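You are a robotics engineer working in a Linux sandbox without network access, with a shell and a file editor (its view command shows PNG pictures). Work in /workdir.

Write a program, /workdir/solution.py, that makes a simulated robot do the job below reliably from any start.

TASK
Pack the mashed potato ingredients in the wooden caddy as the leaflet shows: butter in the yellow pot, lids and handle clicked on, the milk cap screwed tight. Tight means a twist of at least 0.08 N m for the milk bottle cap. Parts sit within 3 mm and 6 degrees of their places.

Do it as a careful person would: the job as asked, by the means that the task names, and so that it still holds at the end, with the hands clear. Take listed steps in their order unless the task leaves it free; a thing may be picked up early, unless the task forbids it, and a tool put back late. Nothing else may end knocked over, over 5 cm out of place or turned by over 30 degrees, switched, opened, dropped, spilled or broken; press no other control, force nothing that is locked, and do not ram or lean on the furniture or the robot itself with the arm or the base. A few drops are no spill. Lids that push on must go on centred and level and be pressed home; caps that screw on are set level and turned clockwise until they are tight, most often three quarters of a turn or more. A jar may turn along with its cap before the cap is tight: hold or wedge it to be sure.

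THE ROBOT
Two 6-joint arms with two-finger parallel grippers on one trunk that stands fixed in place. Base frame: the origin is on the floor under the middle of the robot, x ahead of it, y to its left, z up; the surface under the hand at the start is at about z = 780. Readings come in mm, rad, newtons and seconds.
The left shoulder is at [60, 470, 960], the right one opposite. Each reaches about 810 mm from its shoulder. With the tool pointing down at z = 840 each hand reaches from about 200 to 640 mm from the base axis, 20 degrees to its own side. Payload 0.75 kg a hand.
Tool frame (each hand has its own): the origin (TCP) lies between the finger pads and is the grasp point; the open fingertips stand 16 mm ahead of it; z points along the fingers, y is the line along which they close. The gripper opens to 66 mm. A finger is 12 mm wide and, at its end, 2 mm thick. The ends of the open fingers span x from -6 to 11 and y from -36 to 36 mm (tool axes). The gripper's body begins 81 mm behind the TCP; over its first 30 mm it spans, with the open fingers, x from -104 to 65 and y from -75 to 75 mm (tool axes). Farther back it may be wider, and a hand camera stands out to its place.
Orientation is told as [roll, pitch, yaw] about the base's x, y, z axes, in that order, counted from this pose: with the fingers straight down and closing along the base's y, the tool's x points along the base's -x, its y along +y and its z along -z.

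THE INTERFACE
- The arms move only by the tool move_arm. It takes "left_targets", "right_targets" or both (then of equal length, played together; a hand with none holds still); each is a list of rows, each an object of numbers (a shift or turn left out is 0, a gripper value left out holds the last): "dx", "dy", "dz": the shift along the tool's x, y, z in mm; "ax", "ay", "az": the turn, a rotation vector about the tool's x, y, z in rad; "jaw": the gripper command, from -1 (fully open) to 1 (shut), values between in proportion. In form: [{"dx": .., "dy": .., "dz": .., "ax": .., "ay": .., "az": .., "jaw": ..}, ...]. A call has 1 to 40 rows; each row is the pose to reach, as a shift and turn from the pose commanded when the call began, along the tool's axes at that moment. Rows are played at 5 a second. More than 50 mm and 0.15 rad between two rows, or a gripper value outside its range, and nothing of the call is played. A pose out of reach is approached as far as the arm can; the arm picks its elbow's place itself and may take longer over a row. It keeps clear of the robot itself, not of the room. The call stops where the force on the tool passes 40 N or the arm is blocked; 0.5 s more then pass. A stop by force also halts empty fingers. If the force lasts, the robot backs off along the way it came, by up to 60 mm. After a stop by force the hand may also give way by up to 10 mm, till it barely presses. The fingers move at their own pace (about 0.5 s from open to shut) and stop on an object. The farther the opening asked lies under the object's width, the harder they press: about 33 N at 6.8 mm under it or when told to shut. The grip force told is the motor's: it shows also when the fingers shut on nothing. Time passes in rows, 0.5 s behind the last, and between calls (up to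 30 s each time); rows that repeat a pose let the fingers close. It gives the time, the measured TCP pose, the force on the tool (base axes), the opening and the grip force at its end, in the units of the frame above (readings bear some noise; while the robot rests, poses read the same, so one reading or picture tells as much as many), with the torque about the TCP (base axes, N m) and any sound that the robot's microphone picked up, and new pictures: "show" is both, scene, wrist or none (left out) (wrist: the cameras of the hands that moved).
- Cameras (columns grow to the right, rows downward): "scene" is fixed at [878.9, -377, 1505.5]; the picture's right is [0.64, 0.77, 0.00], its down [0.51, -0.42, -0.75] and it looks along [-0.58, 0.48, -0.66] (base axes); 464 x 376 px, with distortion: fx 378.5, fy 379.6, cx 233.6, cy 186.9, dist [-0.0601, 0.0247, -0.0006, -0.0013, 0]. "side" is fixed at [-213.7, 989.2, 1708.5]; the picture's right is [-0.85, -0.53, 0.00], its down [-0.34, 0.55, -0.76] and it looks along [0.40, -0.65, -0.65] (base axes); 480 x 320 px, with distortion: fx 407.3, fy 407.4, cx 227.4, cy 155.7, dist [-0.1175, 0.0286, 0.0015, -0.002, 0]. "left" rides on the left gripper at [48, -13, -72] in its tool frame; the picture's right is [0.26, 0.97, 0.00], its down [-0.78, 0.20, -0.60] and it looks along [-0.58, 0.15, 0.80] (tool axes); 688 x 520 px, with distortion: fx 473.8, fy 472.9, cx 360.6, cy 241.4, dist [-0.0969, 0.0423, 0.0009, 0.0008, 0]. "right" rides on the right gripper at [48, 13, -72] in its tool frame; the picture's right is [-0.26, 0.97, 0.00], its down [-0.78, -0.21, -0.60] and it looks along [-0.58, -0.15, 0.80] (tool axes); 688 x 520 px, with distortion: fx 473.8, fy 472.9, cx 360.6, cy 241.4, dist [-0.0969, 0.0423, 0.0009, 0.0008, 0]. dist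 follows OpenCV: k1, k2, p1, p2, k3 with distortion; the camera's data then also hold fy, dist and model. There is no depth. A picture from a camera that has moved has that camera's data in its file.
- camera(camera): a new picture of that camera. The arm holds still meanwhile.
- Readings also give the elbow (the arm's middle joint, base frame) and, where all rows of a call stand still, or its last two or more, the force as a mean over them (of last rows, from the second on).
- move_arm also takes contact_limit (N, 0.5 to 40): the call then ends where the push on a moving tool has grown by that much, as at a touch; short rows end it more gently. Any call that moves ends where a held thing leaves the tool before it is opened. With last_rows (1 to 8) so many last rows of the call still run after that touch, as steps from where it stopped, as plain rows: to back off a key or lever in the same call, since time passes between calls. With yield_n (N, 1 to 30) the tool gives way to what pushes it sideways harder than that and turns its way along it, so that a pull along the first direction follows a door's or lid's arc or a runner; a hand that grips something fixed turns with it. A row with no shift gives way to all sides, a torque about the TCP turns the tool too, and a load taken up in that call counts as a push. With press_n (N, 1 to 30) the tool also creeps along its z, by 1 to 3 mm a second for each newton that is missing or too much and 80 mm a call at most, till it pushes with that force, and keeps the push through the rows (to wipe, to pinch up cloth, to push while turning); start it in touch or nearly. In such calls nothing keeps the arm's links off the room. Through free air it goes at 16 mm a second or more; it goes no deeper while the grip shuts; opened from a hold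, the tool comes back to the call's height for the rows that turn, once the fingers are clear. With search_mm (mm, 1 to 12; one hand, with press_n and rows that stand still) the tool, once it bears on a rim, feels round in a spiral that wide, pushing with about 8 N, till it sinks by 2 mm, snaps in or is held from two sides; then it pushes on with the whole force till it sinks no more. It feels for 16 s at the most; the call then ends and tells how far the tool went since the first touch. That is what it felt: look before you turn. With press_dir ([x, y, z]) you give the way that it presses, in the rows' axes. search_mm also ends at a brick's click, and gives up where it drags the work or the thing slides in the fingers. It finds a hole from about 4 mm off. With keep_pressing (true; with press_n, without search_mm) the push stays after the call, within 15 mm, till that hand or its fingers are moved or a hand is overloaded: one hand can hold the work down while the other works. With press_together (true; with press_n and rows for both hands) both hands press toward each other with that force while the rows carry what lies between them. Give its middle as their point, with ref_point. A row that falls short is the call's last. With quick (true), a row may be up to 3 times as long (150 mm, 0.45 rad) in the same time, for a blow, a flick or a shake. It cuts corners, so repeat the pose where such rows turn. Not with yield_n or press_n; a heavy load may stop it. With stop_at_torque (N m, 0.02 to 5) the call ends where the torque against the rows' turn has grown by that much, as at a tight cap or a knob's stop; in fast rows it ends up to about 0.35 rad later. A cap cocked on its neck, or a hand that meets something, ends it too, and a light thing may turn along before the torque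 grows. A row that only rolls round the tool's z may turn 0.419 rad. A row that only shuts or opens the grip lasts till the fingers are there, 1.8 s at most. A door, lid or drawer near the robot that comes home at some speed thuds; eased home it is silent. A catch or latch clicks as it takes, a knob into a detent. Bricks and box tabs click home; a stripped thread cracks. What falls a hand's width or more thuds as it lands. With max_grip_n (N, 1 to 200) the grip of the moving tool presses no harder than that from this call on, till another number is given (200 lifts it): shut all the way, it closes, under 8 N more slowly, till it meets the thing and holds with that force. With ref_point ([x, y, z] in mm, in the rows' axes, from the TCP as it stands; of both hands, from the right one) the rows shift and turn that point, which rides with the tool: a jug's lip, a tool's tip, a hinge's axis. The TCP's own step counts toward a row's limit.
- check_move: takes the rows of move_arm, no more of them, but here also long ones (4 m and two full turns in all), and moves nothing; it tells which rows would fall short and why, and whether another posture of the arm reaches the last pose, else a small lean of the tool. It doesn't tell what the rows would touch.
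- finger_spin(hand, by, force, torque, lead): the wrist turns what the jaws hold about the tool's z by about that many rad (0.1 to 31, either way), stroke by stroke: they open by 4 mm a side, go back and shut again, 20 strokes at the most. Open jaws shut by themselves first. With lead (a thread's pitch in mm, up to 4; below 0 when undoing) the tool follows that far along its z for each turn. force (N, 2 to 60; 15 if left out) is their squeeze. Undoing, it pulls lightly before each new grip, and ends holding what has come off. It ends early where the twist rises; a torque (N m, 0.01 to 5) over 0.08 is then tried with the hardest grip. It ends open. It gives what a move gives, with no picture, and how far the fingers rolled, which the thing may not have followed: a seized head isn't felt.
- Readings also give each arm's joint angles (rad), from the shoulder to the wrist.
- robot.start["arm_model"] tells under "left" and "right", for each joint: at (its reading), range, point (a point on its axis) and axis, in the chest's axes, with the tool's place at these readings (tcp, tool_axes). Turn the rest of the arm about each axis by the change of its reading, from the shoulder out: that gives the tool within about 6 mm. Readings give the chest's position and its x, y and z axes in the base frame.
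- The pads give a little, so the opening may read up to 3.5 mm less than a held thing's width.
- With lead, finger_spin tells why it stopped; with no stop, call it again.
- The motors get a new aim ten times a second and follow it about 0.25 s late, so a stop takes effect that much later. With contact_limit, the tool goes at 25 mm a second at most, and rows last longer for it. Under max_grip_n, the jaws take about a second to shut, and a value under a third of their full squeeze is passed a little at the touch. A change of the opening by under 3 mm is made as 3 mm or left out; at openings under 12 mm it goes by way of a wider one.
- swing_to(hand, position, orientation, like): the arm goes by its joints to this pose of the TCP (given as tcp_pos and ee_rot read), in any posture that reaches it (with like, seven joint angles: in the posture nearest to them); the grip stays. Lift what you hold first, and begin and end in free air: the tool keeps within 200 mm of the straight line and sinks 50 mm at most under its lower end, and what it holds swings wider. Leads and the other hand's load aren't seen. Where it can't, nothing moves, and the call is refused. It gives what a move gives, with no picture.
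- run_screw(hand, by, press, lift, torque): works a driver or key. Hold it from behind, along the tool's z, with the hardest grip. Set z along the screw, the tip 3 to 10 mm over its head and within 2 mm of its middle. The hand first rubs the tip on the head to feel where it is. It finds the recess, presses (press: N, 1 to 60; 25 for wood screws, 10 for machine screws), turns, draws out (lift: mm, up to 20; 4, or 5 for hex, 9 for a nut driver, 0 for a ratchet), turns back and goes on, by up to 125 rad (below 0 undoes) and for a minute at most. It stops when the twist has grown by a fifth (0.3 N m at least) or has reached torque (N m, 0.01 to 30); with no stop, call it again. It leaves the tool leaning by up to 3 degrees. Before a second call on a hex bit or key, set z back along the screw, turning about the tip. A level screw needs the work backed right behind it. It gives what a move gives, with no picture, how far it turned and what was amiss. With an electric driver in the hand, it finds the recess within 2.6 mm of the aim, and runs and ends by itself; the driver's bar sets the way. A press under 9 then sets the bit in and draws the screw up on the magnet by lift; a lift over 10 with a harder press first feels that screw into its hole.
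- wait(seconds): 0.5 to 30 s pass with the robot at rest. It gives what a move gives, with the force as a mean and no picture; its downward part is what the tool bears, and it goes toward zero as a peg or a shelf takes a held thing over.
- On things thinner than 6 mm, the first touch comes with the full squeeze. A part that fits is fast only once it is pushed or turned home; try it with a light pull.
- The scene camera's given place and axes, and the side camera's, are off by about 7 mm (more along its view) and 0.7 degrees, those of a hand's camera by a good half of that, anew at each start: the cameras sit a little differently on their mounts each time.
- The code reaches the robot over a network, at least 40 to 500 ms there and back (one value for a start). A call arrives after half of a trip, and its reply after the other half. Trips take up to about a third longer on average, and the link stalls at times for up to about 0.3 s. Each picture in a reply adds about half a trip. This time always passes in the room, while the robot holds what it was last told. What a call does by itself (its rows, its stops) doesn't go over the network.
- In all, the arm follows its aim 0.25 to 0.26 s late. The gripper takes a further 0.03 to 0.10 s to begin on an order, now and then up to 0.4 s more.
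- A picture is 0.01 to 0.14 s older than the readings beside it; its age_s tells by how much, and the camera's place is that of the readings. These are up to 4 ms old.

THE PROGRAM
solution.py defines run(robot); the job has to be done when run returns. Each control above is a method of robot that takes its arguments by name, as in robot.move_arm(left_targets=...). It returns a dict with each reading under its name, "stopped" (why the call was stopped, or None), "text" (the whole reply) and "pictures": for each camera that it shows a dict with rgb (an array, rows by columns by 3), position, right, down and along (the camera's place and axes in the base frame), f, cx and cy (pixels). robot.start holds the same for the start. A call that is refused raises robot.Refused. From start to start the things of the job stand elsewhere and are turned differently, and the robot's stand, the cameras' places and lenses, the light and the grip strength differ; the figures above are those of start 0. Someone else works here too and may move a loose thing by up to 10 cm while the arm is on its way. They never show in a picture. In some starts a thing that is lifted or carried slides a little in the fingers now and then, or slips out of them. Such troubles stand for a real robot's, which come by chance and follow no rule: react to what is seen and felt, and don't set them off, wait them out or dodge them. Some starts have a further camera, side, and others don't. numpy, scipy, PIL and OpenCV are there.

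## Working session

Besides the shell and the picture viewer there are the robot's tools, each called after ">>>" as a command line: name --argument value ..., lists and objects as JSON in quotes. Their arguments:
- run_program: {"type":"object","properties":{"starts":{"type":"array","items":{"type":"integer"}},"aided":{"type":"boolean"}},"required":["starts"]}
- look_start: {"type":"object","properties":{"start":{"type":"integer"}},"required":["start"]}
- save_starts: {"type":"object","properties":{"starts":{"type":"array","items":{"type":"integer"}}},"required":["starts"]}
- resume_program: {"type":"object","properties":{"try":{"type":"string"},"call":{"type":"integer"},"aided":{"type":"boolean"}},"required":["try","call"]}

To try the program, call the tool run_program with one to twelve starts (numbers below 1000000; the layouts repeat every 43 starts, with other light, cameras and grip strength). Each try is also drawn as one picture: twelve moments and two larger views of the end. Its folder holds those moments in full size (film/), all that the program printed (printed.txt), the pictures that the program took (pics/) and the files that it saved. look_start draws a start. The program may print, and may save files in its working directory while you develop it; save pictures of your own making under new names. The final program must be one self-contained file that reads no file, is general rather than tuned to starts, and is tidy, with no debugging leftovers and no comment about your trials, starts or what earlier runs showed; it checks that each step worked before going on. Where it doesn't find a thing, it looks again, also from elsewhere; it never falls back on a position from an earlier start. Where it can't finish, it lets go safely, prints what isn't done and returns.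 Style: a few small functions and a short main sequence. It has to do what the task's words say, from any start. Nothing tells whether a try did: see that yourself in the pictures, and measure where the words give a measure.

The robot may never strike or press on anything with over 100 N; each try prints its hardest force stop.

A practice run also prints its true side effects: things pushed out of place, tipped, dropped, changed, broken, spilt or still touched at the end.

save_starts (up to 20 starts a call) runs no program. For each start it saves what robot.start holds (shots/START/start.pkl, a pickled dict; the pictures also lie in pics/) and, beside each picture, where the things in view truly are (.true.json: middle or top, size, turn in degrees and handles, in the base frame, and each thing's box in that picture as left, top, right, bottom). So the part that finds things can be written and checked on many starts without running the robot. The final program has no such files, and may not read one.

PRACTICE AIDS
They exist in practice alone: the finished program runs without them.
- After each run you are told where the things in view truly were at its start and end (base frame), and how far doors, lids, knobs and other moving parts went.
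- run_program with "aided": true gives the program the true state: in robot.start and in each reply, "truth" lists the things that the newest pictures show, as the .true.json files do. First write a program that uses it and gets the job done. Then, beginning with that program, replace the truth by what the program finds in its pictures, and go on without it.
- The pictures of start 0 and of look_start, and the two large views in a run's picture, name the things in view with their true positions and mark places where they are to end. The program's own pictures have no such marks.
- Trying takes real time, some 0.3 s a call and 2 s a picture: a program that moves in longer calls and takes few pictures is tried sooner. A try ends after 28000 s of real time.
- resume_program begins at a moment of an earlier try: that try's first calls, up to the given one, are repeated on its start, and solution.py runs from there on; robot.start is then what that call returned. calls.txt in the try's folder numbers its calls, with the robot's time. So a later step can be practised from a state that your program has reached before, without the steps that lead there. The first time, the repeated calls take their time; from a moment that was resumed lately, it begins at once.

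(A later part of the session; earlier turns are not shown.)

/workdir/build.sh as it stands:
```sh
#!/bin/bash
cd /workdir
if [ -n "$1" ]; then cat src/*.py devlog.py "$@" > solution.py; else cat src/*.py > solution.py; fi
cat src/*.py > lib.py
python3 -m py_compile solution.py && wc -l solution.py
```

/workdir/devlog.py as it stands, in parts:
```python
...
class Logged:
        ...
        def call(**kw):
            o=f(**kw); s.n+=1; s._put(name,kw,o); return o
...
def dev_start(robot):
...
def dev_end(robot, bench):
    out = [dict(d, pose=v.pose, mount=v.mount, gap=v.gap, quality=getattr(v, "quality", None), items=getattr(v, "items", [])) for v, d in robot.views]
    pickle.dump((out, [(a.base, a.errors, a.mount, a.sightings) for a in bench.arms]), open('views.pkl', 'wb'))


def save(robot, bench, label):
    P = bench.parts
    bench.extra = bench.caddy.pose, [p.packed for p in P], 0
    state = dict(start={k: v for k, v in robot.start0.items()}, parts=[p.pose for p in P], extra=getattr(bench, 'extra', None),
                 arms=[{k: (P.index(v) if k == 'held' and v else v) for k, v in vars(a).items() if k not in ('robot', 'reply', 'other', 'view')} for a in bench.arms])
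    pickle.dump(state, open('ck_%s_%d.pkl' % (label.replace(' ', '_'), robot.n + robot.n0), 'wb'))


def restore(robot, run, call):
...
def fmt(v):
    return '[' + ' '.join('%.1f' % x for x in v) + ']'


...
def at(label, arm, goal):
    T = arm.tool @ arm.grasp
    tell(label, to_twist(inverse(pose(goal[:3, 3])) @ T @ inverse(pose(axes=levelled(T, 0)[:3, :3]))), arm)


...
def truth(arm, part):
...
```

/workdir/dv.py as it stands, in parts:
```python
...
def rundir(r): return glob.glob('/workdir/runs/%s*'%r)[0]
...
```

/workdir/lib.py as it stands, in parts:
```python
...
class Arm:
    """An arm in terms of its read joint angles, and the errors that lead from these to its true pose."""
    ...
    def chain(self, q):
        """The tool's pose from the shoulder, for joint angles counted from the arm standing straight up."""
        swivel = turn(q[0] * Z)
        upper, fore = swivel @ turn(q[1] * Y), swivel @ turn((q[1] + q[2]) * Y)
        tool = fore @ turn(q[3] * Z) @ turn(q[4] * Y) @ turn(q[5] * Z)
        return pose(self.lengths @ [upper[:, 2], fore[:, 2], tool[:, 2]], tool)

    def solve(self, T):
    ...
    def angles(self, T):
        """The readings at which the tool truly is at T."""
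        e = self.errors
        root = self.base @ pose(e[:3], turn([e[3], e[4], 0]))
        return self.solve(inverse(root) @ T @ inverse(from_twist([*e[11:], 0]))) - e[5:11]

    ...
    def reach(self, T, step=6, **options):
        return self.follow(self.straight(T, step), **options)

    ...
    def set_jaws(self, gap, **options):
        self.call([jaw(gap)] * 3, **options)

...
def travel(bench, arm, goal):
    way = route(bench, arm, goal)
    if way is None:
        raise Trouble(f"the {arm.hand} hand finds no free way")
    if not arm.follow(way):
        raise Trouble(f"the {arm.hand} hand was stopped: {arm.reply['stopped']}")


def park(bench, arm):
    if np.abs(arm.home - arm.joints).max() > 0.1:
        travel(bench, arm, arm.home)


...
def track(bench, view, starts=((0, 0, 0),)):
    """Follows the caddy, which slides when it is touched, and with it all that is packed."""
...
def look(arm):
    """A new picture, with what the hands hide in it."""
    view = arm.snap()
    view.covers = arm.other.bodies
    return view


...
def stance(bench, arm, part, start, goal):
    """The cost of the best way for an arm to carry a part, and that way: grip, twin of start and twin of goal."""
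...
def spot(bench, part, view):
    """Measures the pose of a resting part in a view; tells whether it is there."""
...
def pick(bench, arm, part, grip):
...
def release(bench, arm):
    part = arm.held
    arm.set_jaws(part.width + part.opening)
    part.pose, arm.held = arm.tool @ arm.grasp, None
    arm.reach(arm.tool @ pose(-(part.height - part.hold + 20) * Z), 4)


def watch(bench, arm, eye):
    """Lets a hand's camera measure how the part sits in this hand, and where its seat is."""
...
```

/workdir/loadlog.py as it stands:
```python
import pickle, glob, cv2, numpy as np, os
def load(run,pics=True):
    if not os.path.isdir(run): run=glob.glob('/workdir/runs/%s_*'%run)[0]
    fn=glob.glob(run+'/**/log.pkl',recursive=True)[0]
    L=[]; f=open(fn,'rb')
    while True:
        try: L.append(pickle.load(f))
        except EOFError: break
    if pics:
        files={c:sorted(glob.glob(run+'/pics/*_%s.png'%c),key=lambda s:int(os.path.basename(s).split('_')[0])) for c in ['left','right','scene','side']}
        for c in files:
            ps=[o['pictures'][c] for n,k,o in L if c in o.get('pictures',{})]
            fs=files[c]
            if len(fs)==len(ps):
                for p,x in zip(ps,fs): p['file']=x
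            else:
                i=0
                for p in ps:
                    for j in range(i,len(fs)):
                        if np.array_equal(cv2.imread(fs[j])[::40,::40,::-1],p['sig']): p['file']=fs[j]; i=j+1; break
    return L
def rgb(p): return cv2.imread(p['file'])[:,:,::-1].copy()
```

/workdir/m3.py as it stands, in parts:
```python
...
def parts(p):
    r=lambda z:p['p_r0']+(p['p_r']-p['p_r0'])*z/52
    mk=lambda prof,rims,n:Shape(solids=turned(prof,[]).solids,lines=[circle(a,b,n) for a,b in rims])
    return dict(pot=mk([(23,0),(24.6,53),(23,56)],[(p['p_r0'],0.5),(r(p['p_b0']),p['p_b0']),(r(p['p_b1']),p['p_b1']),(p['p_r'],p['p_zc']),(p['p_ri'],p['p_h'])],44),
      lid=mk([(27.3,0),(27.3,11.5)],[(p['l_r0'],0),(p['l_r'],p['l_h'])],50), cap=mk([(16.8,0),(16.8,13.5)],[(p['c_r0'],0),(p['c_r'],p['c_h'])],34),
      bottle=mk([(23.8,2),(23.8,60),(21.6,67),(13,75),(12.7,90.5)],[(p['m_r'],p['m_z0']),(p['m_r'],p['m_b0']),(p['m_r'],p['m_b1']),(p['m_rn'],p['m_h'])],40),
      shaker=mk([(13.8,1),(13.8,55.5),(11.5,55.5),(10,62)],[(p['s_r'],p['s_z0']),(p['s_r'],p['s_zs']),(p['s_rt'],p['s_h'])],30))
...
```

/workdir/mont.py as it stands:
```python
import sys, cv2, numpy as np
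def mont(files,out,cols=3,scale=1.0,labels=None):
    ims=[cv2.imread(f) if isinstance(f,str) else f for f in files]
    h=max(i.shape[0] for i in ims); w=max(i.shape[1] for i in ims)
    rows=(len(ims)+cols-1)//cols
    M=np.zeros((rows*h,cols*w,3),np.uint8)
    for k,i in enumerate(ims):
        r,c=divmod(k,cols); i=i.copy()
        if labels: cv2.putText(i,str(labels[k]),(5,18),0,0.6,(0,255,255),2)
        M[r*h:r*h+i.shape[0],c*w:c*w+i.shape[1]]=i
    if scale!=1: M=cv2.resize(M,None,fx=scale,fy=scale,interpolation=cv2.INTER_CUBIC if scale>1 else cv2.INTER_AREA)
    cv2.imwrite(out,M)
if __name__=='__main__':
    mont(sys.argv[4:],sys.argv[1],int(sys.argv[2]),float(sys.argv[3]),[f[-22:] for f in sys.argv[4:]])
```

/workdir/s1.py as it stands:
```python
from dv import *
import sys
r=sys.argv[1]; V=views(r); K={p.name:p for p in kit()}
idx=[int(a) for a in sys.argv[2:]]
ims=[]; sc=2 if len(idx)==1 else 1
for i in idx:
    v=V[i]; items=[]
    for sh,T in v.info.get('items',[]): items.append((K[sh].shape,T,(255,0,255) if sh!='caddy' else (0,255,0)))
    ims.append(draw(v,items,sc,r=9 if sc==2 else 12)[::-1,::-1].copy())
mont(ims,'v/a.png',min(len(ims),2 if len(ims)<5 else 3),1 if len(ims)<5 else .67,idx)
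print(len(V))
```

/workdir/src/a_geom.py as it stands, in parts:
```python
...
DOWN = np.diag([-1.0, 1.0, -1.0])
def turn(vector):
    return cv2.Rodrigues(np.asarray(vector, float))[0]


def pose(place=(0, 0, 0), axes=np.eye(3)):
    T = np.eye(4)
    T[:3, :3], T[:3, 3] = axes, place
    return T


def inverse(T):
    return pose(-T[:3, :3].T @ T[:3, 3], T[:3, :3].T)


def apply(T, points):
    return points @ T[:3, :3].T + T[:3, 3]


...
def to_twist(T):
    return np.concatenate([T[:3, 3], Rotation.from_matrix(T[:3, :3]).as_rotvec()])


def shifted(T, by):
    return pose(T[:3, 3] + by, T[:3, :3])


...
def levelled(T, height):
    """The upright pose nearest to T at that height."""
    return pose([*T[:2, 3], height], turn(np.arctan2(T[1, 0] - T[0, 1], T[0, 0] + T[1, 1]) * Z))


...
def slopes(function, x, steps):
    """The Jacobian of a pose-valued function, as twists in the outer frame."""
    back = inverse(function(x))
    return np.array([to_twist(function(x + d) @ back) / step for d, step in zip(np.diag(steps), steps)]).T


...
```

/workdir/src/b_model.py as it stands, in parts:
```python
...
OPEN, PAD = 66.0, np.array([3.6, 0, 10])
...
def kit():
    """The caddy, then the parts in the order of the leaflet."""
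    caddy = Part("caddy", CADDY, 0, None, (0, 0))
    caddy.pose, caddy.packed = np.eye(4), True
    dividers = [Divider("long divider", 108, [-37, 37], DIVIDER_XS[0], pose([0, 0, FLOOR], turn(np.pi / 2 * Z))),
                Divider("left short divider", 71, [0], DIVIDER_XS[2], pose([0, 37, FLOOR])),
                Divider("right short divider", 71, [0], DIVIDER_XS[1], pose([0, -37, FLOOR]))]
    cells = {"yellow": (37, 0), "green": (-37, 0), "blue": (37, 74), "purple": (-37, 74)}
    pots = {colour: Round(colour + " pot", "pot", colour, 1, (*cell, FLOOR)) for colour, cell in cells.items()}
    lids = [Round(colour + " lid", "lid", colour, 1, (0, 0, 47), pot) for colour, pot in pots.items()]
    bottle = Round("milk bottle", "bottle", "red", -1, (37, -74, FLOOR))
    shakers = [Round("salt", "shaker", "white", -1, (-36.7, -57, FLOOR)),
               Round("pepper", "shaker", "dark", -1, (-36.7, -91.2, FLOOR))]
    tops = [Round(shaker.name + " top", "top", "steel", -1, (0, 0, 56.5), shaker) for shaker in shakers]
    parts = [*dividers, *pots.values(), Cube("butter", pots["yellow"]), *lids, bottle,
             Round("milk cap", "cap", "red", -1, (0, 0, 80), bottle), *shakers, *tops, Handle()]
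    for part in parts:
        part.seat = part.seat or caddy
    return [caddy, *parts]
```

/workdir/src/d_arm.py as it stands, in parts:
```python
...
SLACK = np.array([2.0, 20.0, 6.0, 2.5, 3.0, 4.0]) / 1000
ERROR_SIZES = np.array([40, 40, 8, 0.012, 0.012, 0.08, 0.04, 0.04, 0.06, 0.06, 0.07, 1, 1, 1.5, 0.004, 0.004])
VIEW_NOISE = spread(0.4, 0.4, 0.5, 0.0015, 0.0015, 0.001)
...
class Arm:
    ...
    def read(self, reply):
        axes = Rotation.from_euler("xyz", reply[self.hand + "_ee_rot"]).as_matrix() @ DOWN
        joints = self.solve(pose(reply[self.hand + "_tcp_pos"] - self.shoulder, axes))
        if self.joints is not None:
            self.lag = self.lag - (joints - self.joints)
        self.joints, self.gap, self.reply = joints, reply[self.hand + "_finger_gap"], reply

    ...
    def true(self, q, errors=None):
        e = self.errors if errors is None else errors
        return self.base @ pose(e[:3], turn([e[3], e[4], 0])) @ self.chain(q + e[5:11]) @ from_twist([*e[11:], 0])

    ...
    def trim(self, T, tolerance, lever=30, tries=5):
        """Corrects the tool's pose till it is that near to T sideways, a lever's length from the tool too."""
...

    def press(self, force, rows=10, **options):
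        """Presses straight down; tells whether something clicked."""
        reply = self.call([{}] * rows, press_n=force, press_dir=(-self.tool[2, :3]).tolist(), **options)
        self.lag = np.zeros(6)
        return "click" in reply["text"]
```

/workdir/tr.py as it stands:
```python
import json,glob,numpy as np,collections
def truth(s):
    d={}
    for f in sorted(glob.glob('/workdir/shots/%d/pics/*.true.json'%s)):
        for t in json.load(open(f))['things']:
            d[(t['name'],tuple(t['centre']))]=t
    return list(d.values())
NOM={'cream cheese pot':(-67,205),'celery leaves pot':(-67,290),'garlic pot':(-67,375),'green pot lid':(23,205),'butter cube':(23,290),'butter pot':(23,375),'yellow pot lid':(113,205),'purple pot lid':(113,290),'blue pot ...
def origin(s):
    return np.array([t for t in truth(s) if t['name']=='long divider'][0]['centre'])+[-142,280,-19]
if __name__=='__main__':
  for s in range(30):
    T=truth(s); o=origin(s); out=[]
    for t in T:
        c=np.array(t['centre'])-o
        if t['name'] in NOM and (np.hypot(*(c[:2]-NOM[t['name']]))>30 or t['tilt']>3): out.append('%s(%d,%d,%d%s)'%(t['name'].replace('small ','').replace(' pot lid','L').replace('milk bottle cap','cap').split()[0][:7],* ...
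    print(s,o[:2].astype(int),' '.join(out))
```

```bash
cd /workdir && head -32 runs/026_start6/printed.txt; ls runs/026_start6 | grep ck; python3 - <<'E'
import loadlog,numpy as np
np.set_printoptions(suppress=True,precision=3,linewidth=200)
L=loadlog.load('runs/026_start6')
for n,kw,d in L[-14:-4]:
    print({k:v for k,v in kw.items() if 'targets' not in k}, d['time'], d['left_tcp_pos'], d['left_joint angles'], d['left_force'], d['left_torque'], [(k,d[k]) for k in d if not k.startswith(('left','right','chest','text','truth','pict','time'))])
E
```

```text
yellow pot cost 0.37 tilt 20
    spot yellow pot q0.81 n186 [2.9 -0.8 -0.6 -0.1 -0.1 -0.0]
    grip [-0.4 -1.0 -0.2 0.2 0.1 0.1] F [1.0 0.3 -0.1] gap 48.4 
    held yellow pot q0.78 n152 [-0.6 0.3 -0.1 0.5 0.7 -0.0]
    track caddy q0.84 n143 [-0.3 -0.9 2.1 0.1 -0.0 -0.4]
    over [-0.8 -1.4 47.0 -0.1 0.2 0.0] F [3.4 -3.7 1.5] gap 48.4 
    down [-0.7 -0.4 2.1 -0.1 0.1 0.0] F [1.9 -3.2 -1.6] gap 48.4 
    track caddy q0.88 n204 [-0.2 0.0 -0.5 0.4 -0.3 0.2]
    spot yellow pot q0.82 n169 [0.1 -0.4 -1.3 -0.0 0.1 -0.1]
    off [-0.0 -0.5 1.0]
    TRUE yellow pot [38.0 -0.3 6.0 62.0] tilt 0
green pot cost 0.08 tilt 10
    spot green pot q0.92 n185 [0.6 -0.0 -0.7 0.2 0.3 -0.0]
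    grip [0.3 0.8 0.3 -0.1 0.3 0.1] F [0.5 0.3 -0.8] gap 49.0 
    held green pot q0.84 n167 [-0.1 -0.1 0.1 0.4 0.4 -0.0]
    track caddy q0.78 n401 [-0.2 0.1 0.0 -0.0 -0.0 0.0]
    over [0.4 1.0 49.1 0.1 -0.0 -0.0] F [-1.2 2.5 -0.8] gap 49.0 
    down [0.2 -0.3 1.0 -0.3 -0.0 -0.0] F [0.9 -1.9 -0.6] gap 49.0 
    track caddy q0.81 n545 [0.0 0.2 -0.2 -0.0 -0.0 0.1]
    spot green pot q0.86 n170 [-0.1 0.4 -0.2 0.3 0.3 -0.1]
    off [0.2 -0.2 1.2]
    TRUE green pot [-36.0 -0.6 6.0 62.0] tilt 0
blue pot cost 0.03 tilt 5
    spot blue pot q0.85 n185 [0.2 -0.8 -0.6 0.0 0.1 -0.1]
    grip [-0.1 -0.1 -1.4 -0.0 0.1 0.1] F [0.5 -1.5 0.6] gap 45.0 
    held blue pot q0.51 n159 [0.8 -1.0 -0.9 -0.3 -0.5 0.0]
    track caddy q0.67 n347 [1.1 -0.9 -0.3 0.0 0.2 -0.1]
    over [-0.4 -0.2 45.1 -0.1 0.1 -0.0] F [-2.7 3.2 -2.3] gap 45.0 
    down [0.4 0.7 0.3 0.4 0.1 -0.0] F [4.9 -6.3 3.8] gap 45.0 
    track caddy q0.70 n326 [0.3 -0.1 -0.1 0.0 -0.2 0.2]
    spot blue pot q0.72 n162 [0.8 -0.3 1.8 -0.3 0.0 0.0]
    off [0.5 1.1 -1.4]
ck_above_yellow_lid_299.pkl
ck_done_blue_pot_252.pkl
ck_done_butter_289.pkl
ck_done_green_pot_236.pkl
ck_done_purple_pot_271.pkl
ck_done_yellow_pot_213.pkl
{} 853.3 [439.6, -46.9, 874.5] [0.949, 0.904, 0.0, 0.791, -0.045, 1.082, 0.15] [0.5, -0.7, -1.1] [-0.06, 0.03, 0.0] [('stopped', None)]
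{} 855.0 [440.8, -47.7, 881.1] [0.949, 0.904, 0.0, 0.771, -0.044, 1.1, 0.148] [3.2, -5.6, 1.0] [0.13, 0.05, 0.02] [('stopped', None)]
{} 856.7 [439.7, -47.3, 879.1] [0.949, 0.904, 0.0, 0.777, -0.04, 1.096, 0.141] [2.2, -2.9, 0.1] [0.11, 0.13, 0.02] [('stopped', None)]
{} 858.5 [440.4, -48.2, 881.9] [0.949, 0.904, 0.0, 0.77, -0.04, 1.101, 0.148] [2.7, -4.4, 0.9] [0.12, 0.06, -0.03] [('stopped', None)]
{} 860.2 [439.6, -46.2, 880.5] [0.948, 0.902, 0.0, 0.773, -0.044, 1.11, 0.148] [-3.5, 5.3, -1.4] [-0.14, -0.03, 0.02] [('stopped', None)]
{'press_n': 3, 'press_dir': [0.33387990604432016, -0.001136145124244314, 0.9426149359701936]} 863.1 [442.2, -50.3, 867.9] [0.948, 0.911, 0.0, 0.806, -0.042, 1.038, 0.148] [1.5, -1.3, 6.6] [0.24, 0.15, -0.01] [('stopped', None)]
{'press_n': 8, 'press_dir': [0.3598859189560703, 0.004410397597218645, 0.932985891495782]} 866.0 [442.9, -51.0, 867.8] [0.948, 0.911, 0.0, 0.808, -0.042, 1.03, 0.148] [0.7, -0.5, 9.5] [0.24, 0.16, 0.0] [('stopped', None)]
{'press_n': 15, 'press_dir': [0.3664052580790464, 0.0045872517531370316, 0.9304440574120406]} 868.8 [445.6, -54.2, 866.8] [0.948, 0.909, 0.0, 0.822, -0.044, 0.991, 0.148] [1.5, -1.5, 15.6] [0.26, 0.06, 0.08] [('stopped', None), ('heard', 'snap')]
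{'press_n': 25, 'press_dir': [0.3912649512172474, 0.008039812966797117, 0.920242956700253]} 871.8 [448.7, -57.4, 865.8] [0.948, 0.908, 0.0, 0.838, -0.049, 0.948, 0.148] [-0.4, 2.1, 26.4] [0.28, 0.12, -0.04] [('stopped', None)]
{'show': 'wrist'} 872.9 [449.2, -57.4, 865.7] [0.948, 0.908, 0.0, 0.84, -0.049, 0.944, 0.148] [-0.3, 1.9, 26.1] [0.28, 0.13, -0.03] [('stopped', None)]
```

```bash
cd /workdir
cat > t_k.py <<'E'


def run(robot):
    robot = dev_start(robot); bench = restore(robot, '013', 67)
    arm = bench.arms[1]; out = []
    try:
        arm.set_jaws(0)
        for roll, tilt in ((0, 0), (0, 0.4), (0, 0.8), (0.6, 0.1), (-0.5, 0.3)):
            T = pose([-10, -165, 0], turn(0.7 * Z)) @ pose([0, 0, 0], turn(roll * X) @ turn(-tilt * Y) @ DOWN) @ pose([-3.6, 0, -15.9])
            T = shifted(T, [100, 0, 0])
            travel(bench, arm, arm.angles(shifted(T, 40 * Z)))
            arm.reach(shifted(T, 5 * Z))
            q0 = arm.joints; cmd = arm.chain(q0 + arm.lag); series = []
            for dz in (5, 10, 15, 20, 26, 32):
                new = shifted(arm.chain(q0), -dz * Z)
                row = dict(zip(("dx", "dy", "dz", "ax", "ay", "az"), map(float, to_twist(inverse(cmd) @ new))))
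                r = arm.call([row] * 4); cmd = new
                series.append((arm.solve(cmd), arm.joints, np.r_[r['right_force'], r['right_torque']], r['stopped']))
                if r['stopped'] or r['right_force'][2] > 26: break
            out.append(series)
            print(roll, tilt, len(series), fmt(r['right_force']), np.round((series[-1][0] - series[-1][1]) * 1000), r['stopped'])
            arm.lag = arm.solve(cmd) - arm.joints
            arm.reach(shifted(T, 40 * Z), 10)
        pickle.dump(out, open('k.pkl', 'wb'))
    finally:
        dev_end(robot, bench)
E
./build.sh t_k.py
```

```text
1454 solution.py
```

>>> resume_program --try "013_start6" --call 67 --aided true

```text
start 6: the program ran to its end; ended at 303 s after 47 calls; force stops 0; side effects: none; picture: runs/027_start6/film.png
truly, at the start (base frame, mm): long divider middle [560.0, -330.0, 811.0], turned -90.0 degrees; short divider middle [515.0, -330.0, 811.0], turned -90.0 degrees; short divider middle [470.0, -330.0, 811.0], turned -90.0 degrees; garlic pot middle [344.0, 320.0, 820.0], turned -33.0 degrees; celery leaves pot middle [353.0, 240.0, 820.0], turned -90.0 degrees; cream cheese pot middle [353.0, 155.0, 820.0], turned -90.0 degrees; butter pot middle [455.0, 351.0, 820.0], turned 156.0 degrees; butter cube middle [443.0, 240.0, 804.0], turned -78.0 degrees; small milk bottle middle [363.0, -245.0, 837.0], turned -90.0 degrees; salt shaker middle [408.0, -370.0, 823.0], turned -90.0 degrees; pepper shaker middle [408.0, -432.0, 823.0], turned -90.0 degrees; purple pot lid middle [533.0, 240.0, 798.0], turned -90.0 degrees; green pot lid middle [443.0, 155.0, 798.0], turned -90.0 degrees; blue pot lid middle [533.0, 325.0, 798.0], turned -90.0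 degrees; yellow pot lid middle [533.0, 155.0, 798.0], turned -90.0 degrees; milk bottle cap middle [348.0, -315.0, 799.0], turned -90.0 degrees
truly, at the end (base frame, mm): long divider middle [560.0, -330.0, 811.0], turned -90.0 degrees; short divider middle [515.0, -330.0, 811.0], turned -90.0 degrees; short divider middle [470.0, -328.0, 811.0], turned -90.0 degrees; garlic pot middle [344.0, 320.0, 820.0], turned -33.0 degrees; celery leaves pot middle [353.0, 240.0, 820.0], turned -90.0 degrees; cream cheese pot middle [353.0, 155.0, 820.0], turned -90.0 degrees; butter pot middle [455.0, 351.0, 820.0], turned 156.0 degrees; butter cube middle [443.0, 240.0, 804.0], turned -78.0 degrees; small milk bottle middle [363.0, -245.0, 837.0], turned -90.0 degrees; salt shaker middle [408.0, -370.0, 823.0], turned -90.0 degrees; pepper shaker middle [408.0, -432.0, 823.0], turned -90.0 degrees; purple pot lid middle [533.0, 240.0, 798.0], turned -90.0 degrees; green pot lid middle [443.0, 155.0, 798.0], turned -90.0 degrees; blue pot lid middle [533.0, 325.0, 798.0], turned -90.0 degrees; yellow pot lid middle [533.0, 155.0, 798.0], turned -90.0 degrees; milk bottle cap middle [348.0, -315.0, 799.0], turned -90.0 degrees
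0 0 6 [-1.6 -3.8 18.7] [ 3. 46. 10. -8. -4.  3.] None
0 0.4 6 [-8.9 -4.6 18.8] [-0. 45.  8.  4. -4. -8.] None
0 0.8 6 [-7.9 -1.9 24.4] [-4. 62.  7.  4.  0. -9.] None
0.6 0.1 6 [-8.8 -3.3 19.7] [  1.  45.  14.   7. -12. -36.] None
-0.5 0.3 6 [-7.2 -3.8 17.8] [-0. 50.  1. 10. -8.  5.] None
```

```bash
cd /workdir && cat > z1.py <<'E'
from dv import *
import pickle
class R: start=pickle.load(open('shots/6/start.pkl','rb'))
arm=Arm(R,'right')
out=pickle.load(open(rundir('027')+'/k.pkl','rb'))
for s in out:
    for c,q,w,_ in s:
        T=arm.chain(q); J=slopes(lambda x: pose(-T[:3,3])@arm.chain(x),q,np.ones(6)*1e-5)
        tau=J[:3].T@w[:3]/1000+J[3:].T@w[3:]
        print(np.round(q,2),'err',np.round((c-q)*1000),'tau',np.round(-tau,2),'F',w[:3], 'z %.1f'%T[2,3])
    print()
E
python3 z1.py
```

```text
[ 0.51  0.91  1.08  0.02  1.11 -0.19] err [ 1.  6.  5. -5. -9.  1.] tau [ 0.47  5.22  3.49 -0.28  0.95 -0.1 ] F [1.8 0.2 8.5] z -130.9
[ 0.51  0.91  1.08  0.02  1.1  -0.19] err [  1.  13.   7.  -6. -11.   2.] tau [ 0.97  6.01  3.47 -0.17  0.72 -0.07] F [ 0.5 -1.7 10.2] z -131.8
[ 0.51  0.91  1.08  0.02  1.08 -0.19] err [  1.  19.  10.  -6. -10.   1.] tau [ 0.94  7.4   4.7  -0.36  1.28 -0.11] F [ 1.7 -0.9 12. ] z -132.9
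[ 0.51  0.91  1.09  0.02  1.07 -0.19] err [ 2. 28.  7. -7. -2.  2.] tau [ 1.42 10.69  6.93 -0.41  2.02 -0.14] F [ 2.9 -1.2 17.1] z -134.0
[ 0.51  0.91  1.09  0.02  1.05 -0.19] err [ 2. 37.  7. -8. -2.  1.] tau [ 1.51 11.07  6.2  -0.5   1.46 -0.13] F [-0.7 -3.5 18.4] z -134.8
[ 0.51  0.91  1.09  0.02  1.04 -0.2 ] err [ 3. 46. 10. -8. -4.  3.] tau [ 1.36 11.25  6.12 -0.54  1.42 -0.09] F [-1.6 -3.8 18.7] z -135.6

[ 0.48  0.71  1.54  0.18  0.48 -0.37] err [-0. 11.  1.  5. -0. -6.] tau [-0.12  0.31 -0.08 -0.03 -0.17 -0.  ] F [-0.8 -0.2  1. ] z -141.0
[ 0.48  0.72  1.54  0.18  0.47 -0.37] err [-1. 17.  5.  7. -3. -9.] tau [-0.14  0.85  0.47 -0.02  0.01  0.02] F [-0.1  0.2  1.9] z -142.2
[ 0.48  0.73  1.54  0.19  0.46 -0.38] err [ 0. 16.  6.  5. -2. -7.] tau [-0.24  0.64  0.1   0.03 -0.15  0.06] F [-0.9 -0.1  1.7] z -147.0
[ 0.48  0.73  1.54  0.2   0.44 -0.38] err [-0. 23.  6.  2. -2. -3.] tau [-0.48  3.54  1.68 -0.11  0.15  0.03] F [-1.6  0.1  7.6] z -148.4
[ 0.48  0.74  1.54  0.2   0.43 -0.39] err [-0. 33.  8.  5. -5. -7.] tau [-0.08  5.56  1.37 -0.06 -0.36  0.02] F [-5.8 -3.2 13.1] z -148.8
[ 0.48  0.74  1.54  0.21  0.42 -0.39] err [-0. 45.  8.  4. -4. -8.] tau [-0.24  7.97  1.83 -0.12 -0.55  0.  ] F [-8.9 -4.6 18.8] z -148.6

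[ 0.44  0.67  1.86  2.38  0.25 -2.58] err [ 1. 12. -1.  7. -3. -6.] tau [-0.01  0.8   0.43 -0.   -0.11  0.02] F [-0.1  0.   1.8] z -141.8
[ 0.44  0.67  1.86  2.41  0.26 -2.62] err [ 1. 21. -0. 12. -3. -9.] tau [ 0.17  3.26  1.3  -0.01 -0.35  0.08] F [-1.7 -1.3  7.7] z -142.0
[ 0.44  0.68  1.86  2.45  0.27 -2.65] err [ 1. 31.  1.  8. -0. -6.] tau [ 0.29  4.97  2.13  0.07 -0.62  0.2 ] F [-2.  -2.  11.5] z -141.8
[ 0.44  0.68  1.85  2.48  0.27 -2.68] err [  1.  42.   1.  11.   3. -13.] tau [ 0.13  7.36  1.52 -0.01 -0.52  0.09] F [-8.4 -4.4 18.7] z -141.7
[ 0.44  0.69  1.85  2.51  0.29 -2.71] err [ -0.  54.   1.  10.   1. -13.] tau [-0.3   8.87  1.83  0.02 -0.78  0.1 ] F [-10.4  -4.5  22.5] z -141.5
[ 0.45  0.69  1.84  2.54  0.3  -2.74] err [-4. 62.  7.  4.  0. -9.] tau [-0.87 10.3   3.66 -0.02 -1.47  0.11] F [-7.9 -1.9 24.4] z -141.1

[ 0.28  1.03  1.01  0.62  1.3  -0.63] err [-0.  8.  4.  3. -4. -7.] tau [-0.4  -0.15 -1.38  0.21 -1.19 -0.01] F [-5.1 -2.   1.4] z -142.3
[ 0.28  1.04  1.01  0.62  1.29 -0.63] err [ 0. 12.  4.  3. -4. -7.] tau [ 0.    0.32 -0.5   0.07 -0.69 -0.01] F [-2.3 -1.4  1.6] z -145.5
[ 0.28  1.04  1.    0.62  1.29 -0.64] err [ 0. 16.  9.  5. -6. -8.] tau [-0.49  2.68  0.55  0.05 -0.81  0.  ] F [-3.1 -0.8  6.2] z -147.3
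[ 0.28  1.04  1.    0.62  1.28 -0.64] err [  1.  25.   9.   7.  -7. -10.] tau [-0.28  3.94  0.79  0.17 -1.03 -0.1 ] F [-4.7 -1.8  9. ] z -147.7
[ 0.28  1.04  1.    0.63  1.27 -0.64] err [  2.  35.  11.   6. -10. -18.] tau [-0.37  7.43  1.93  0.06 -1.43 -0.23] F [-7.5 -2.6 16.2] z -147.9
[ 0.28  1.05  1.    0.63  1.27 -0.63] err [  1.  45.  14.   7. -12. -36.] tau [ 0.07  9.17  2.52  0.02 -1.38 -0.55] F [-8.8 -3.3 19.7] z -148.3

[ 0.71  0.78  1.5  -0.79  0.68  0.51] err [ 1. 11.  0. -4. -2.  7.] tau [ 0.07 -0.08 -0.18 -0.03 -0.16 -0.  ] F [-0.3 -0.2  0.1] z -146.8
[ 0.71  0.78  1.5  -0.81  0.67  0.53] err [ 1. 22. -0.  1.  1.  3.] tau [ 0.19  0.37 -0.21 -0.03 -0.34 -0.02] F [-1.1 -0.9  1.3] z -146.2
[ 0.71  0.79  1.5  -0.82  0.67  0.54] err [ 1. 22.  1. -1. -1.  3.] tau [ 0.17  0.6   0.25  0.07 -0.13  0.  ] F [ 0.  -0.3  1.4] z -150.6
[ 0.71  0.8   1.5  -0.83  0.66  0.56] err [ 1. 28.  1.  3. -2.  2.] tau [-0.3   2.71  1.08  0.21 -0.28 -0.01] F [-1.8 -0.2  6. ] z -152.4
[ 0.71  0.8   1.5  -0.85  0.65  0.57] err [ 0. 39.  2.  4. -6.  5.] tau [-0.9   4.61  1.39  0.26 -0.62  0.02] F [-4.9 -0.6 10.7] z -152.6
[ 0.71  0.8   1.5  -0.86  0.65  0.59] err [-0. 50.  1. 10. -8.  5.] tau [-0.09  7.57  1.97  0.58 -1.42  0.07] F [-7.2 -3.8 17.8] z -152.8
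```

```bash
cd /workdir
python3 - <<'E'
s=open('src/d_arm.py').read()
a=s.index('    def press(')
s=s[:a]+'''    def bearing(self, q, force):
        """The motors' aim at which the arm, held up at q, bears straight down with that force."""
        pads = lambda q: apply(self.true(q), PAD)[2]
        torques = np.array([pads(q) - pads(q + change) for change in np.eye(6) / 1000]) * force
        return q + torques / STIFFNESS + np.tanh(torques / 0.3) * SLACK

    def press(self, force):
        """Presses straight down and lets up again; tells whether something snapped home."""
        start = self.joints
        rows = self.rows([self.bearing(start, force * share) for share in (0.2, 0.4, 0.6, 0.8, 1, 1, 1, 1, 0.6, 0.2, 0)])
        self.lag = np.zeros(6)
        reply = self.call(rows)
        self.lag = self.lag * (not reply["stopped"])
        return any(word in reply.get("heard", "") for word in ("snap", "click"))
'''
s=s.replace("ERROR_SIZES = ","STIFFNESS = np.array([350, 190, 450, 50, 120, 20])\nERROR_SIZES = ",1)
open('src/d_arm.py','w').write(s)
s=open('src/b_model.py').read()
s=s.replace("(0, 0, 47), pot)","(0, 0, 48), pot)")
open('src/b_model.py','w').write(s)
E
cat > t_h.py <<'E'


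def target(arm, place):
    return pose(place[:3, 3], levelled(arm.tool @ arm.grasp, 0)[:3, :3])


def fetch(bench, part, hand=None):
    arm = bench.arms[part.side < 0 if hand is None else hand]
    park(bench, arm.other)
    cost, (grip, part.pose, goal) = stance(bench, arm, part, part.pose, part.goal)
    print(part.name, 'cost %.2f tilt %.0f' % (cost, np.degrees(np.arccos(-grip[2, 2]))))
    pick(bench, arm, part, grip)
    travel(bench, arm, arm.angles(shifted(goal, (part.depth + 15) * Z) @ inverse(arm.grasp)))
    watch(bench, arm, arm)
    return arm


def check(bench, arm, part):
    arm.set_jaws(OPEN)
    view = look(arm); track(bench, view); spot(bench, part, view)
    part.packed = True
    if part.seat is not bench.caddy: spot(bench, part.seat, view); truth(arm, part.seat)
    print('    off', fmt(to_twist(inverse(part.goal) @ part.pose)[:3])); truth(arm, part)


def go(arm, goal, z, tol=0, step=4, label=None):
    T = shifted(goal, z * Z) @ inverse(arm.grasp)
    arm.reach(T, step)
    if tol: arm.trim(T, tol)
    at(label or 'at %.0f' % z, arm, goal)
E
cat > t_c.py <<'E'


def run(robot):
    robot = dev_start(robot); bench = restore(robot, '026', 299)
    try:
        for part in bench.parts[8:12]:
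            arm = bench.arms[0] if bench.arms[0].held else fetch(bench, part)
            goal = target(arm, part.goal)
            go(arm, goal, 11, 0.8); go(arm, goal, -1, step=2.5)
            for f in (8, 14, 20, 28):
                c = arm.press(f); at('press %d' % f, arm, goal)
                if c: break
            go(arm, target(arm, part.seat.goal @ part.place), 1.5, 0.8)
            release(bench, arm); part.seat.pose = part.pose @ inverse(part.place); check(bench, arm, part)
        save(robot, bench, 'lids')
        part = bench.parts[12]; arm = fetch(bench, part); goal = target(arm, part.goal)
        go(arm, goal, 46, 2.5); go(arm, goal, 2, 0.8); release(bench, arm); check(bench, arm, part)
        save(robot, bench, 'bottle')
        part = bench.parts[13]; arm = fetch(bench, part)
        save(robot, bench, 'above cap')
    finally:
        dev_end(robot, bench)
E
./build.sh t_h.py t_c.py
```

```text
1490 solution.py
```

>>> resume_program --try "026_start6" --call 299 --aided true

```text
start 6: the program ran to its end; ended at 1113 s after 110 calls; force stops 0; side effects: caddy milk cap is still touched; picture: runs/028_start6/film.png
truly, at the start (base frame, mm): long divider middle [560.0, -330.0, 811.0], turned -90.0 degrees; short divider middle [515.0, -330.0, 811.0], turned -90.0 degrees; short divider middle [470.0, -330.0, 811.0], turned -90.0 degrees; garlic pot middle [344.0, 320.0, 820.0], turned -33.0 degrees; celery leaves pot middle [353.0, 240.0, 820.0], turned -90.0 degrees; cream cheese pot middle [353.0, 155.0, 820.0], turned -90.0 degrees; butter pot middle [455.0, 351.0, 820.0], turned 156.0 degrees; butter cube middle [443.0, 240.0, 804.0], turned -78.0 degrees; small milk bottle middle [363.0, -245.0, 837.0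], turned -90.0 degrees; salt shaker middle [408.0, -370.0, 823.0], turned -90.0 degrees; pepper shaker middle [408.0, -432.0, 823.0], turned -90.0 degrees; purple pot lid middle [533.0, 240.0, 798.0], turned -90.0 degrees; green pot lid middle [443.0, 155.0, 798.0], turned -90.0 degrees; blue pot lid middle [533.0, 325.0, 798.0], turned -90.0 degrees; yellow pot lid middle [533.0, 155.0, 798.0], turned -90.0 degrees; milk bottle cap middle [348.0, -315.0, 799.0], turned -90.0 degrees
truly, at the end (base frame, mm): long divider middle [403.0, -43.0, 817.0], turned -91.0 degrees; short divider middle [403.0, -80.0, 817.0], turned 179.0 degrees; short divider middle [404.0, -6.0, 817.0], turned 179.0 degrees; garlic pot middle [368.0, 31.0, 826.0], turned -45.0 degrees; celery leaves pot middle [367.0, -42.0, 826.0], turned -123.0 degrees; cream cheese pot middle [442.0, 31.0, 826.0], turned -85.0 degrees; butter pot middle [441.0, -43.0, 826.0], turned 82.0 degrees; butter cube middle [442.0, -43.0, 826.0], turned -141.0 degrees; small milk bottle middle [438.0, -117.0, 843.0], turned -75.0 degrees; salt shaker middle [408.0, -370.0, 823.0], turned -90.0 degrees; pepper shaker middle [408.0, -432.0, 823.0], turned -90.0 degrees; purple pot lid middle [368.0, 31.0, 853.0], turned -125.0 degrees; green pot lid middle [367.0, -42.0, 853.0], turned -133.0 degrees; blue pot lid middle [442.0, 31.0, 853.0], turned -118.0 degrees; yellow pot lid middle [441.0, -43.0, 853.0], turned -115.0 degrees; milk bottle cap middle [436.0, -116.0, 906.0], turned -68.0 degrees
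7 -1.0 4.5 -0.4 -0.2 -0.0] F [-2.7 3.5 -0.4] gap 55.0 
    press 8 [1.0 -1.1 4.0 -0.4 -0.2 0.0] F [-1.1 2.0 5.3] gap 55.0 
    press 14 [1.2 -0.4 2.5 -0.3 -0.1 -0.0] F [1.5 -2.0 5.3] gap 55.0 heard: snap
    at 2 [0.1 0.1 1.3 -0.1 0.1 -0.0] F [1.7 -1.8 -0.6] gap 55.0 
    track caddy q0.59 n311 [0.2 -0.2 -0.2 0.1 -0.1 0.0]
    spot blue lid q0.88 n74 [-0.4 0.6 0.8 -0.1 -0.1 0.0]
    spot blue pot q0.86 n40 [1.1 0.4 -1.4 -0.1 -0.1 0.0]
    TRUE blue pot [37.7 74.7 6.0 62.0] tilt 0
    off [-1.4 -0.8 2.2]
    TRUE blue lid [37.7 74.7 54.0 67.0] tilt 0
purple lid cost 0.17 tilt 0
    spot purple lid q0.82 n76 [1.7 -1.9 -0.1 0.1 -0.2 0.0]
    grip [0.5 -0.1 0.6 0.0 0.1 0.4] F [-0.7 -0.1 -0.4] gap 55.4 
    held purple lid q0.87 n71 [-0.7 0.8 0.6 -0.3 -0.4 -0.0]
    track caddy q0.69 n577 [-1.1 0.7 0.4 -0.0 0.2 -0.3]
    spot purple pot q0.86 n85 [-0.1 0.4 1.9 0.1 -0.1 -0.0]
    at 11 [0.4 0.5 9.9 0.2 0.0 -0.0] F [0.5 -1.2 -0.6] gap 55.4 
    at -1 [0.8 -0.4 -0.4 -0.1 -0.2 0.0] F [3.4 -4.1 5.1] gap 55.4 
    press 8 [-0.0 0.2 -0.6 -0.0 -0.2 -0.0] F [2.0 -2.7 2.1] gap 55.4 
    press 14 [-0.8 1.0 -0.6 0.1 -0.1 0.0] F [-1.8 2.4 -1.5] gap 55.4 
    press 20 [-1.2 2.2 -1.7 0.4 0.1 0.0] F [0.5 0.8 -0.3] gap 55.4 heard: snap
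    at 2 [0.4 0.3 2.3 0.1 0.1 0.0] F [-0.7 1.3 -1.1] gap 55.4 
    track caddy q0.63 n682 [0.1 0.2 0.1 -0.1 0.1 0.1]
    spot purple lid q0.88 n73 [-0.3 0.9 0.4 0.0 -0.1 0.0]
    spot purple pot q0.82 n20 [0.1 0.4 0.3 0.0 0.0 -0.0]
    TRUE purple pot [-36.3 73.4 6.0 62.0] tilt 0
    off [-0.4 -0.3 0.1]
    TRUE purple lid [-36.3 73.4 54.0 67.0] tilt 0
milk bottle cost 0.00 tilt 0
    spot milk bottle q0.78 n141 [0.3 0.4 -0.7 -0.0 0.0 0.0]
    grip [0.7 0.2 -0.8 0.1 0.1 0.1] F [0.8 0.2 -2.1] gap 44.7 
    held milk bottle q0.70 n119 [-0.2 1.6 -1.5 0.2 0.1 0.0]
    track caddy q0.59 n239 [-0.3 1.5 0.4 0.0 0.2 0.1]
    at 46 [0.4 -0.4 44.8 -0.4 0.1 -0.0] F [1.2 0.8 -1.5] gap 44.7 
    at 2 [-0.2 0.3 3.4 -0.0 -0.1 0.0] F [0.4 -0.5 -1.0] gap 44.7 
    track caddy q0.62 n317 [0.3 -0.0 -0.4 0.1 -0.5 -0.2]
    spot milk bottle q0.64 n76 [-1.3 -0.3 -4.3 0.0 -0.1 0.0]
    off [-1.4 0.2 -0.5]
    TRUE milk bottle [36.3 -73.4 6.0 97.0] tilt 0
milk cap cost 0.00 tilt 0
    spot milk cap q0.95 n56 [0.1 0.8 -0.0 0.0 0.0 -0.0]
    grip [-0.0 0.2 -0.9 0.0 -0.2 -0.6] F [-0.2 1.1 0.3] gap 33.8 
    held milk cap q0.89 n46 [-0.6 1.0 -0.6 0.5 -0.6 0.0]
    track caddy q0.64 n348 [0.2 0.1 0.3 -0.0 -0.0 0.1]
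    spot milk bottle q0.89 n51 [-0.1 -0.1 0.9 -0.1 0.1 0.0]
```

```bash
cd /workdir && head -36 runs/028_start6/printed.txt | cut -c1-110; ls runs/028_start6 | grep ck; python3 s1.py 028 -4 -3 -2 -1
```

```text
    at 11 [0.3 -0.8 12.6 -0.2 -0.1 -0.0] F [4.2 -6.0 0.4] gap 55.4 
    at -1 [0.4 0.1 1.0 -0.2 -0.2 -0.0] F [-1.2 0.8 1.5] gap 55.4 
    press 8 [0.4 0.1 1.1 -0.1 -0.2 0.0] F [3.4 -5.4 2.4] gap 55.4 
    press 14 [-0.4 0.5 -0.1 0.1 0.1 -0.0] F [-1.7 3.9 -1.1] gap 55.4 heard: snap
    at 2 [-0.2 -0.2 1.1 0.0 -0.1 -0.0] F [-1.2 2.6 -0.5] gap 55.4 
    track caddy q0.78 n260 [0.3 0.3 -0.1 0.1 -0.1 -0.0]
    spot yellow lid q0.77 n77 [-0.0 0.8 0.2 -0.1 0.0 -0.0]
    spot yellow pot q0.83 n39 [-0.1 0.2 0.6 -0.1 0.0 -0.0]
    TRUE yellow pot [38.0 0.7 6.0 62.0] tilt 0
    off [-0.3 0.2 -0.5]
    TRUE yellow lid [38.0 0.7 54.0 67.0] tilt 0
green lid cost 0.18 tilt 10
    spot green lid q0.78 n77 [0.6 -1.5 -0.0 -0.1 -0.1 0.0]
    grip [-0.9 0.7 0.2 -0.2 -0.2 0.2] F [-0.8 1.2 0.2] gap 54.6 
    held green lid q0.80 n67 [0.2 -1.3 0.7 -1.2 -0.2 -0.0]
    track caddy q0.74 n378 [-0.8 0.4 0.3 0.2 0.0 0.2]
    spot green pot q0.86 n82 [0.0 0.2 0.8 -0.0 -0.2 0.0]
    at 11 [-0.0 -0.6 12.1 -0.0 -0.0 -0.0] F [4.0 -5.6 1.8] gap 54.6 
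    at -1 [-0.6 0.5 0.5 -0.0 -0.0 -0.0] F [-0.8 3.4 1.1] gap 54.6 
    press 8 [0.2 -0.1 0.6 -0.2 -0.2 0.0] F [2.4 -3.6 1.9] gap 54.6 
    press 14 [0.2 -0.3 -0.6 -0.0 -0.0 0.0] F [1.0 -0.7 0.1] gap 54.6 heard: snap
    at 2 [0.5 0.2 2.1 -0.0 -0.0 -0.0] F [-1.2 1.1 -0.3] gap 54.6 
    track caddy q0.69 n435 [-0.2 -0.3 -0.6 -0.0 0.1 -0.0]
    spot green lid q0.82 n75 [-0.9 2.0 -4.0 -0.0 0.0 -0.0]
    spot green pot q0.87 n39 [-0.8 2.1 -1.5 -0.1 -0.0 0.0]
    TRUE green pot [-36.0 0.4 6.0 62.0] tilt 0
    off [0.0 0.1 -1.9]
    TRUE green lid [-36.0 0.4 54.0 67.0] tilt 0
blue lid cost 0.23 tilt 5
    spot blue lid q0.83 n54 [1.7 -1.4 -0.4 0.0 -0.2 0.0]
    grip [0.6 -0.8 1.1 0.3 0.4 0.1] F [0.8 -0.4 -0.8] gap 55.0 
    held blue lid q0.86 n69 [0.4 -0.7 -0.2 -0.4 -0.7 -0.0]
    track caddy q0.63 n331 [2.0 -1.2 -0.4 -0.1 -0.2 0.1]
    spot blue pot q0.77 n69 [-0.0 0.1 -0.2 -0.1 0.0 -0.0]
    at 11 [-0.0 0.3 12.4 -0.1 -0.1 -0.0] F [4.6 -5.5 0.6] gap 55.0 
    at -1 [0.7 -1.0 4.5 -0.4 -0.2 -0.0] F [-2.7 3.5 -0.4] gap 55.0 
ck_above_cap_409.pkl
ck_bottle_400.pkl
ck_lids_381.pkl
15
```

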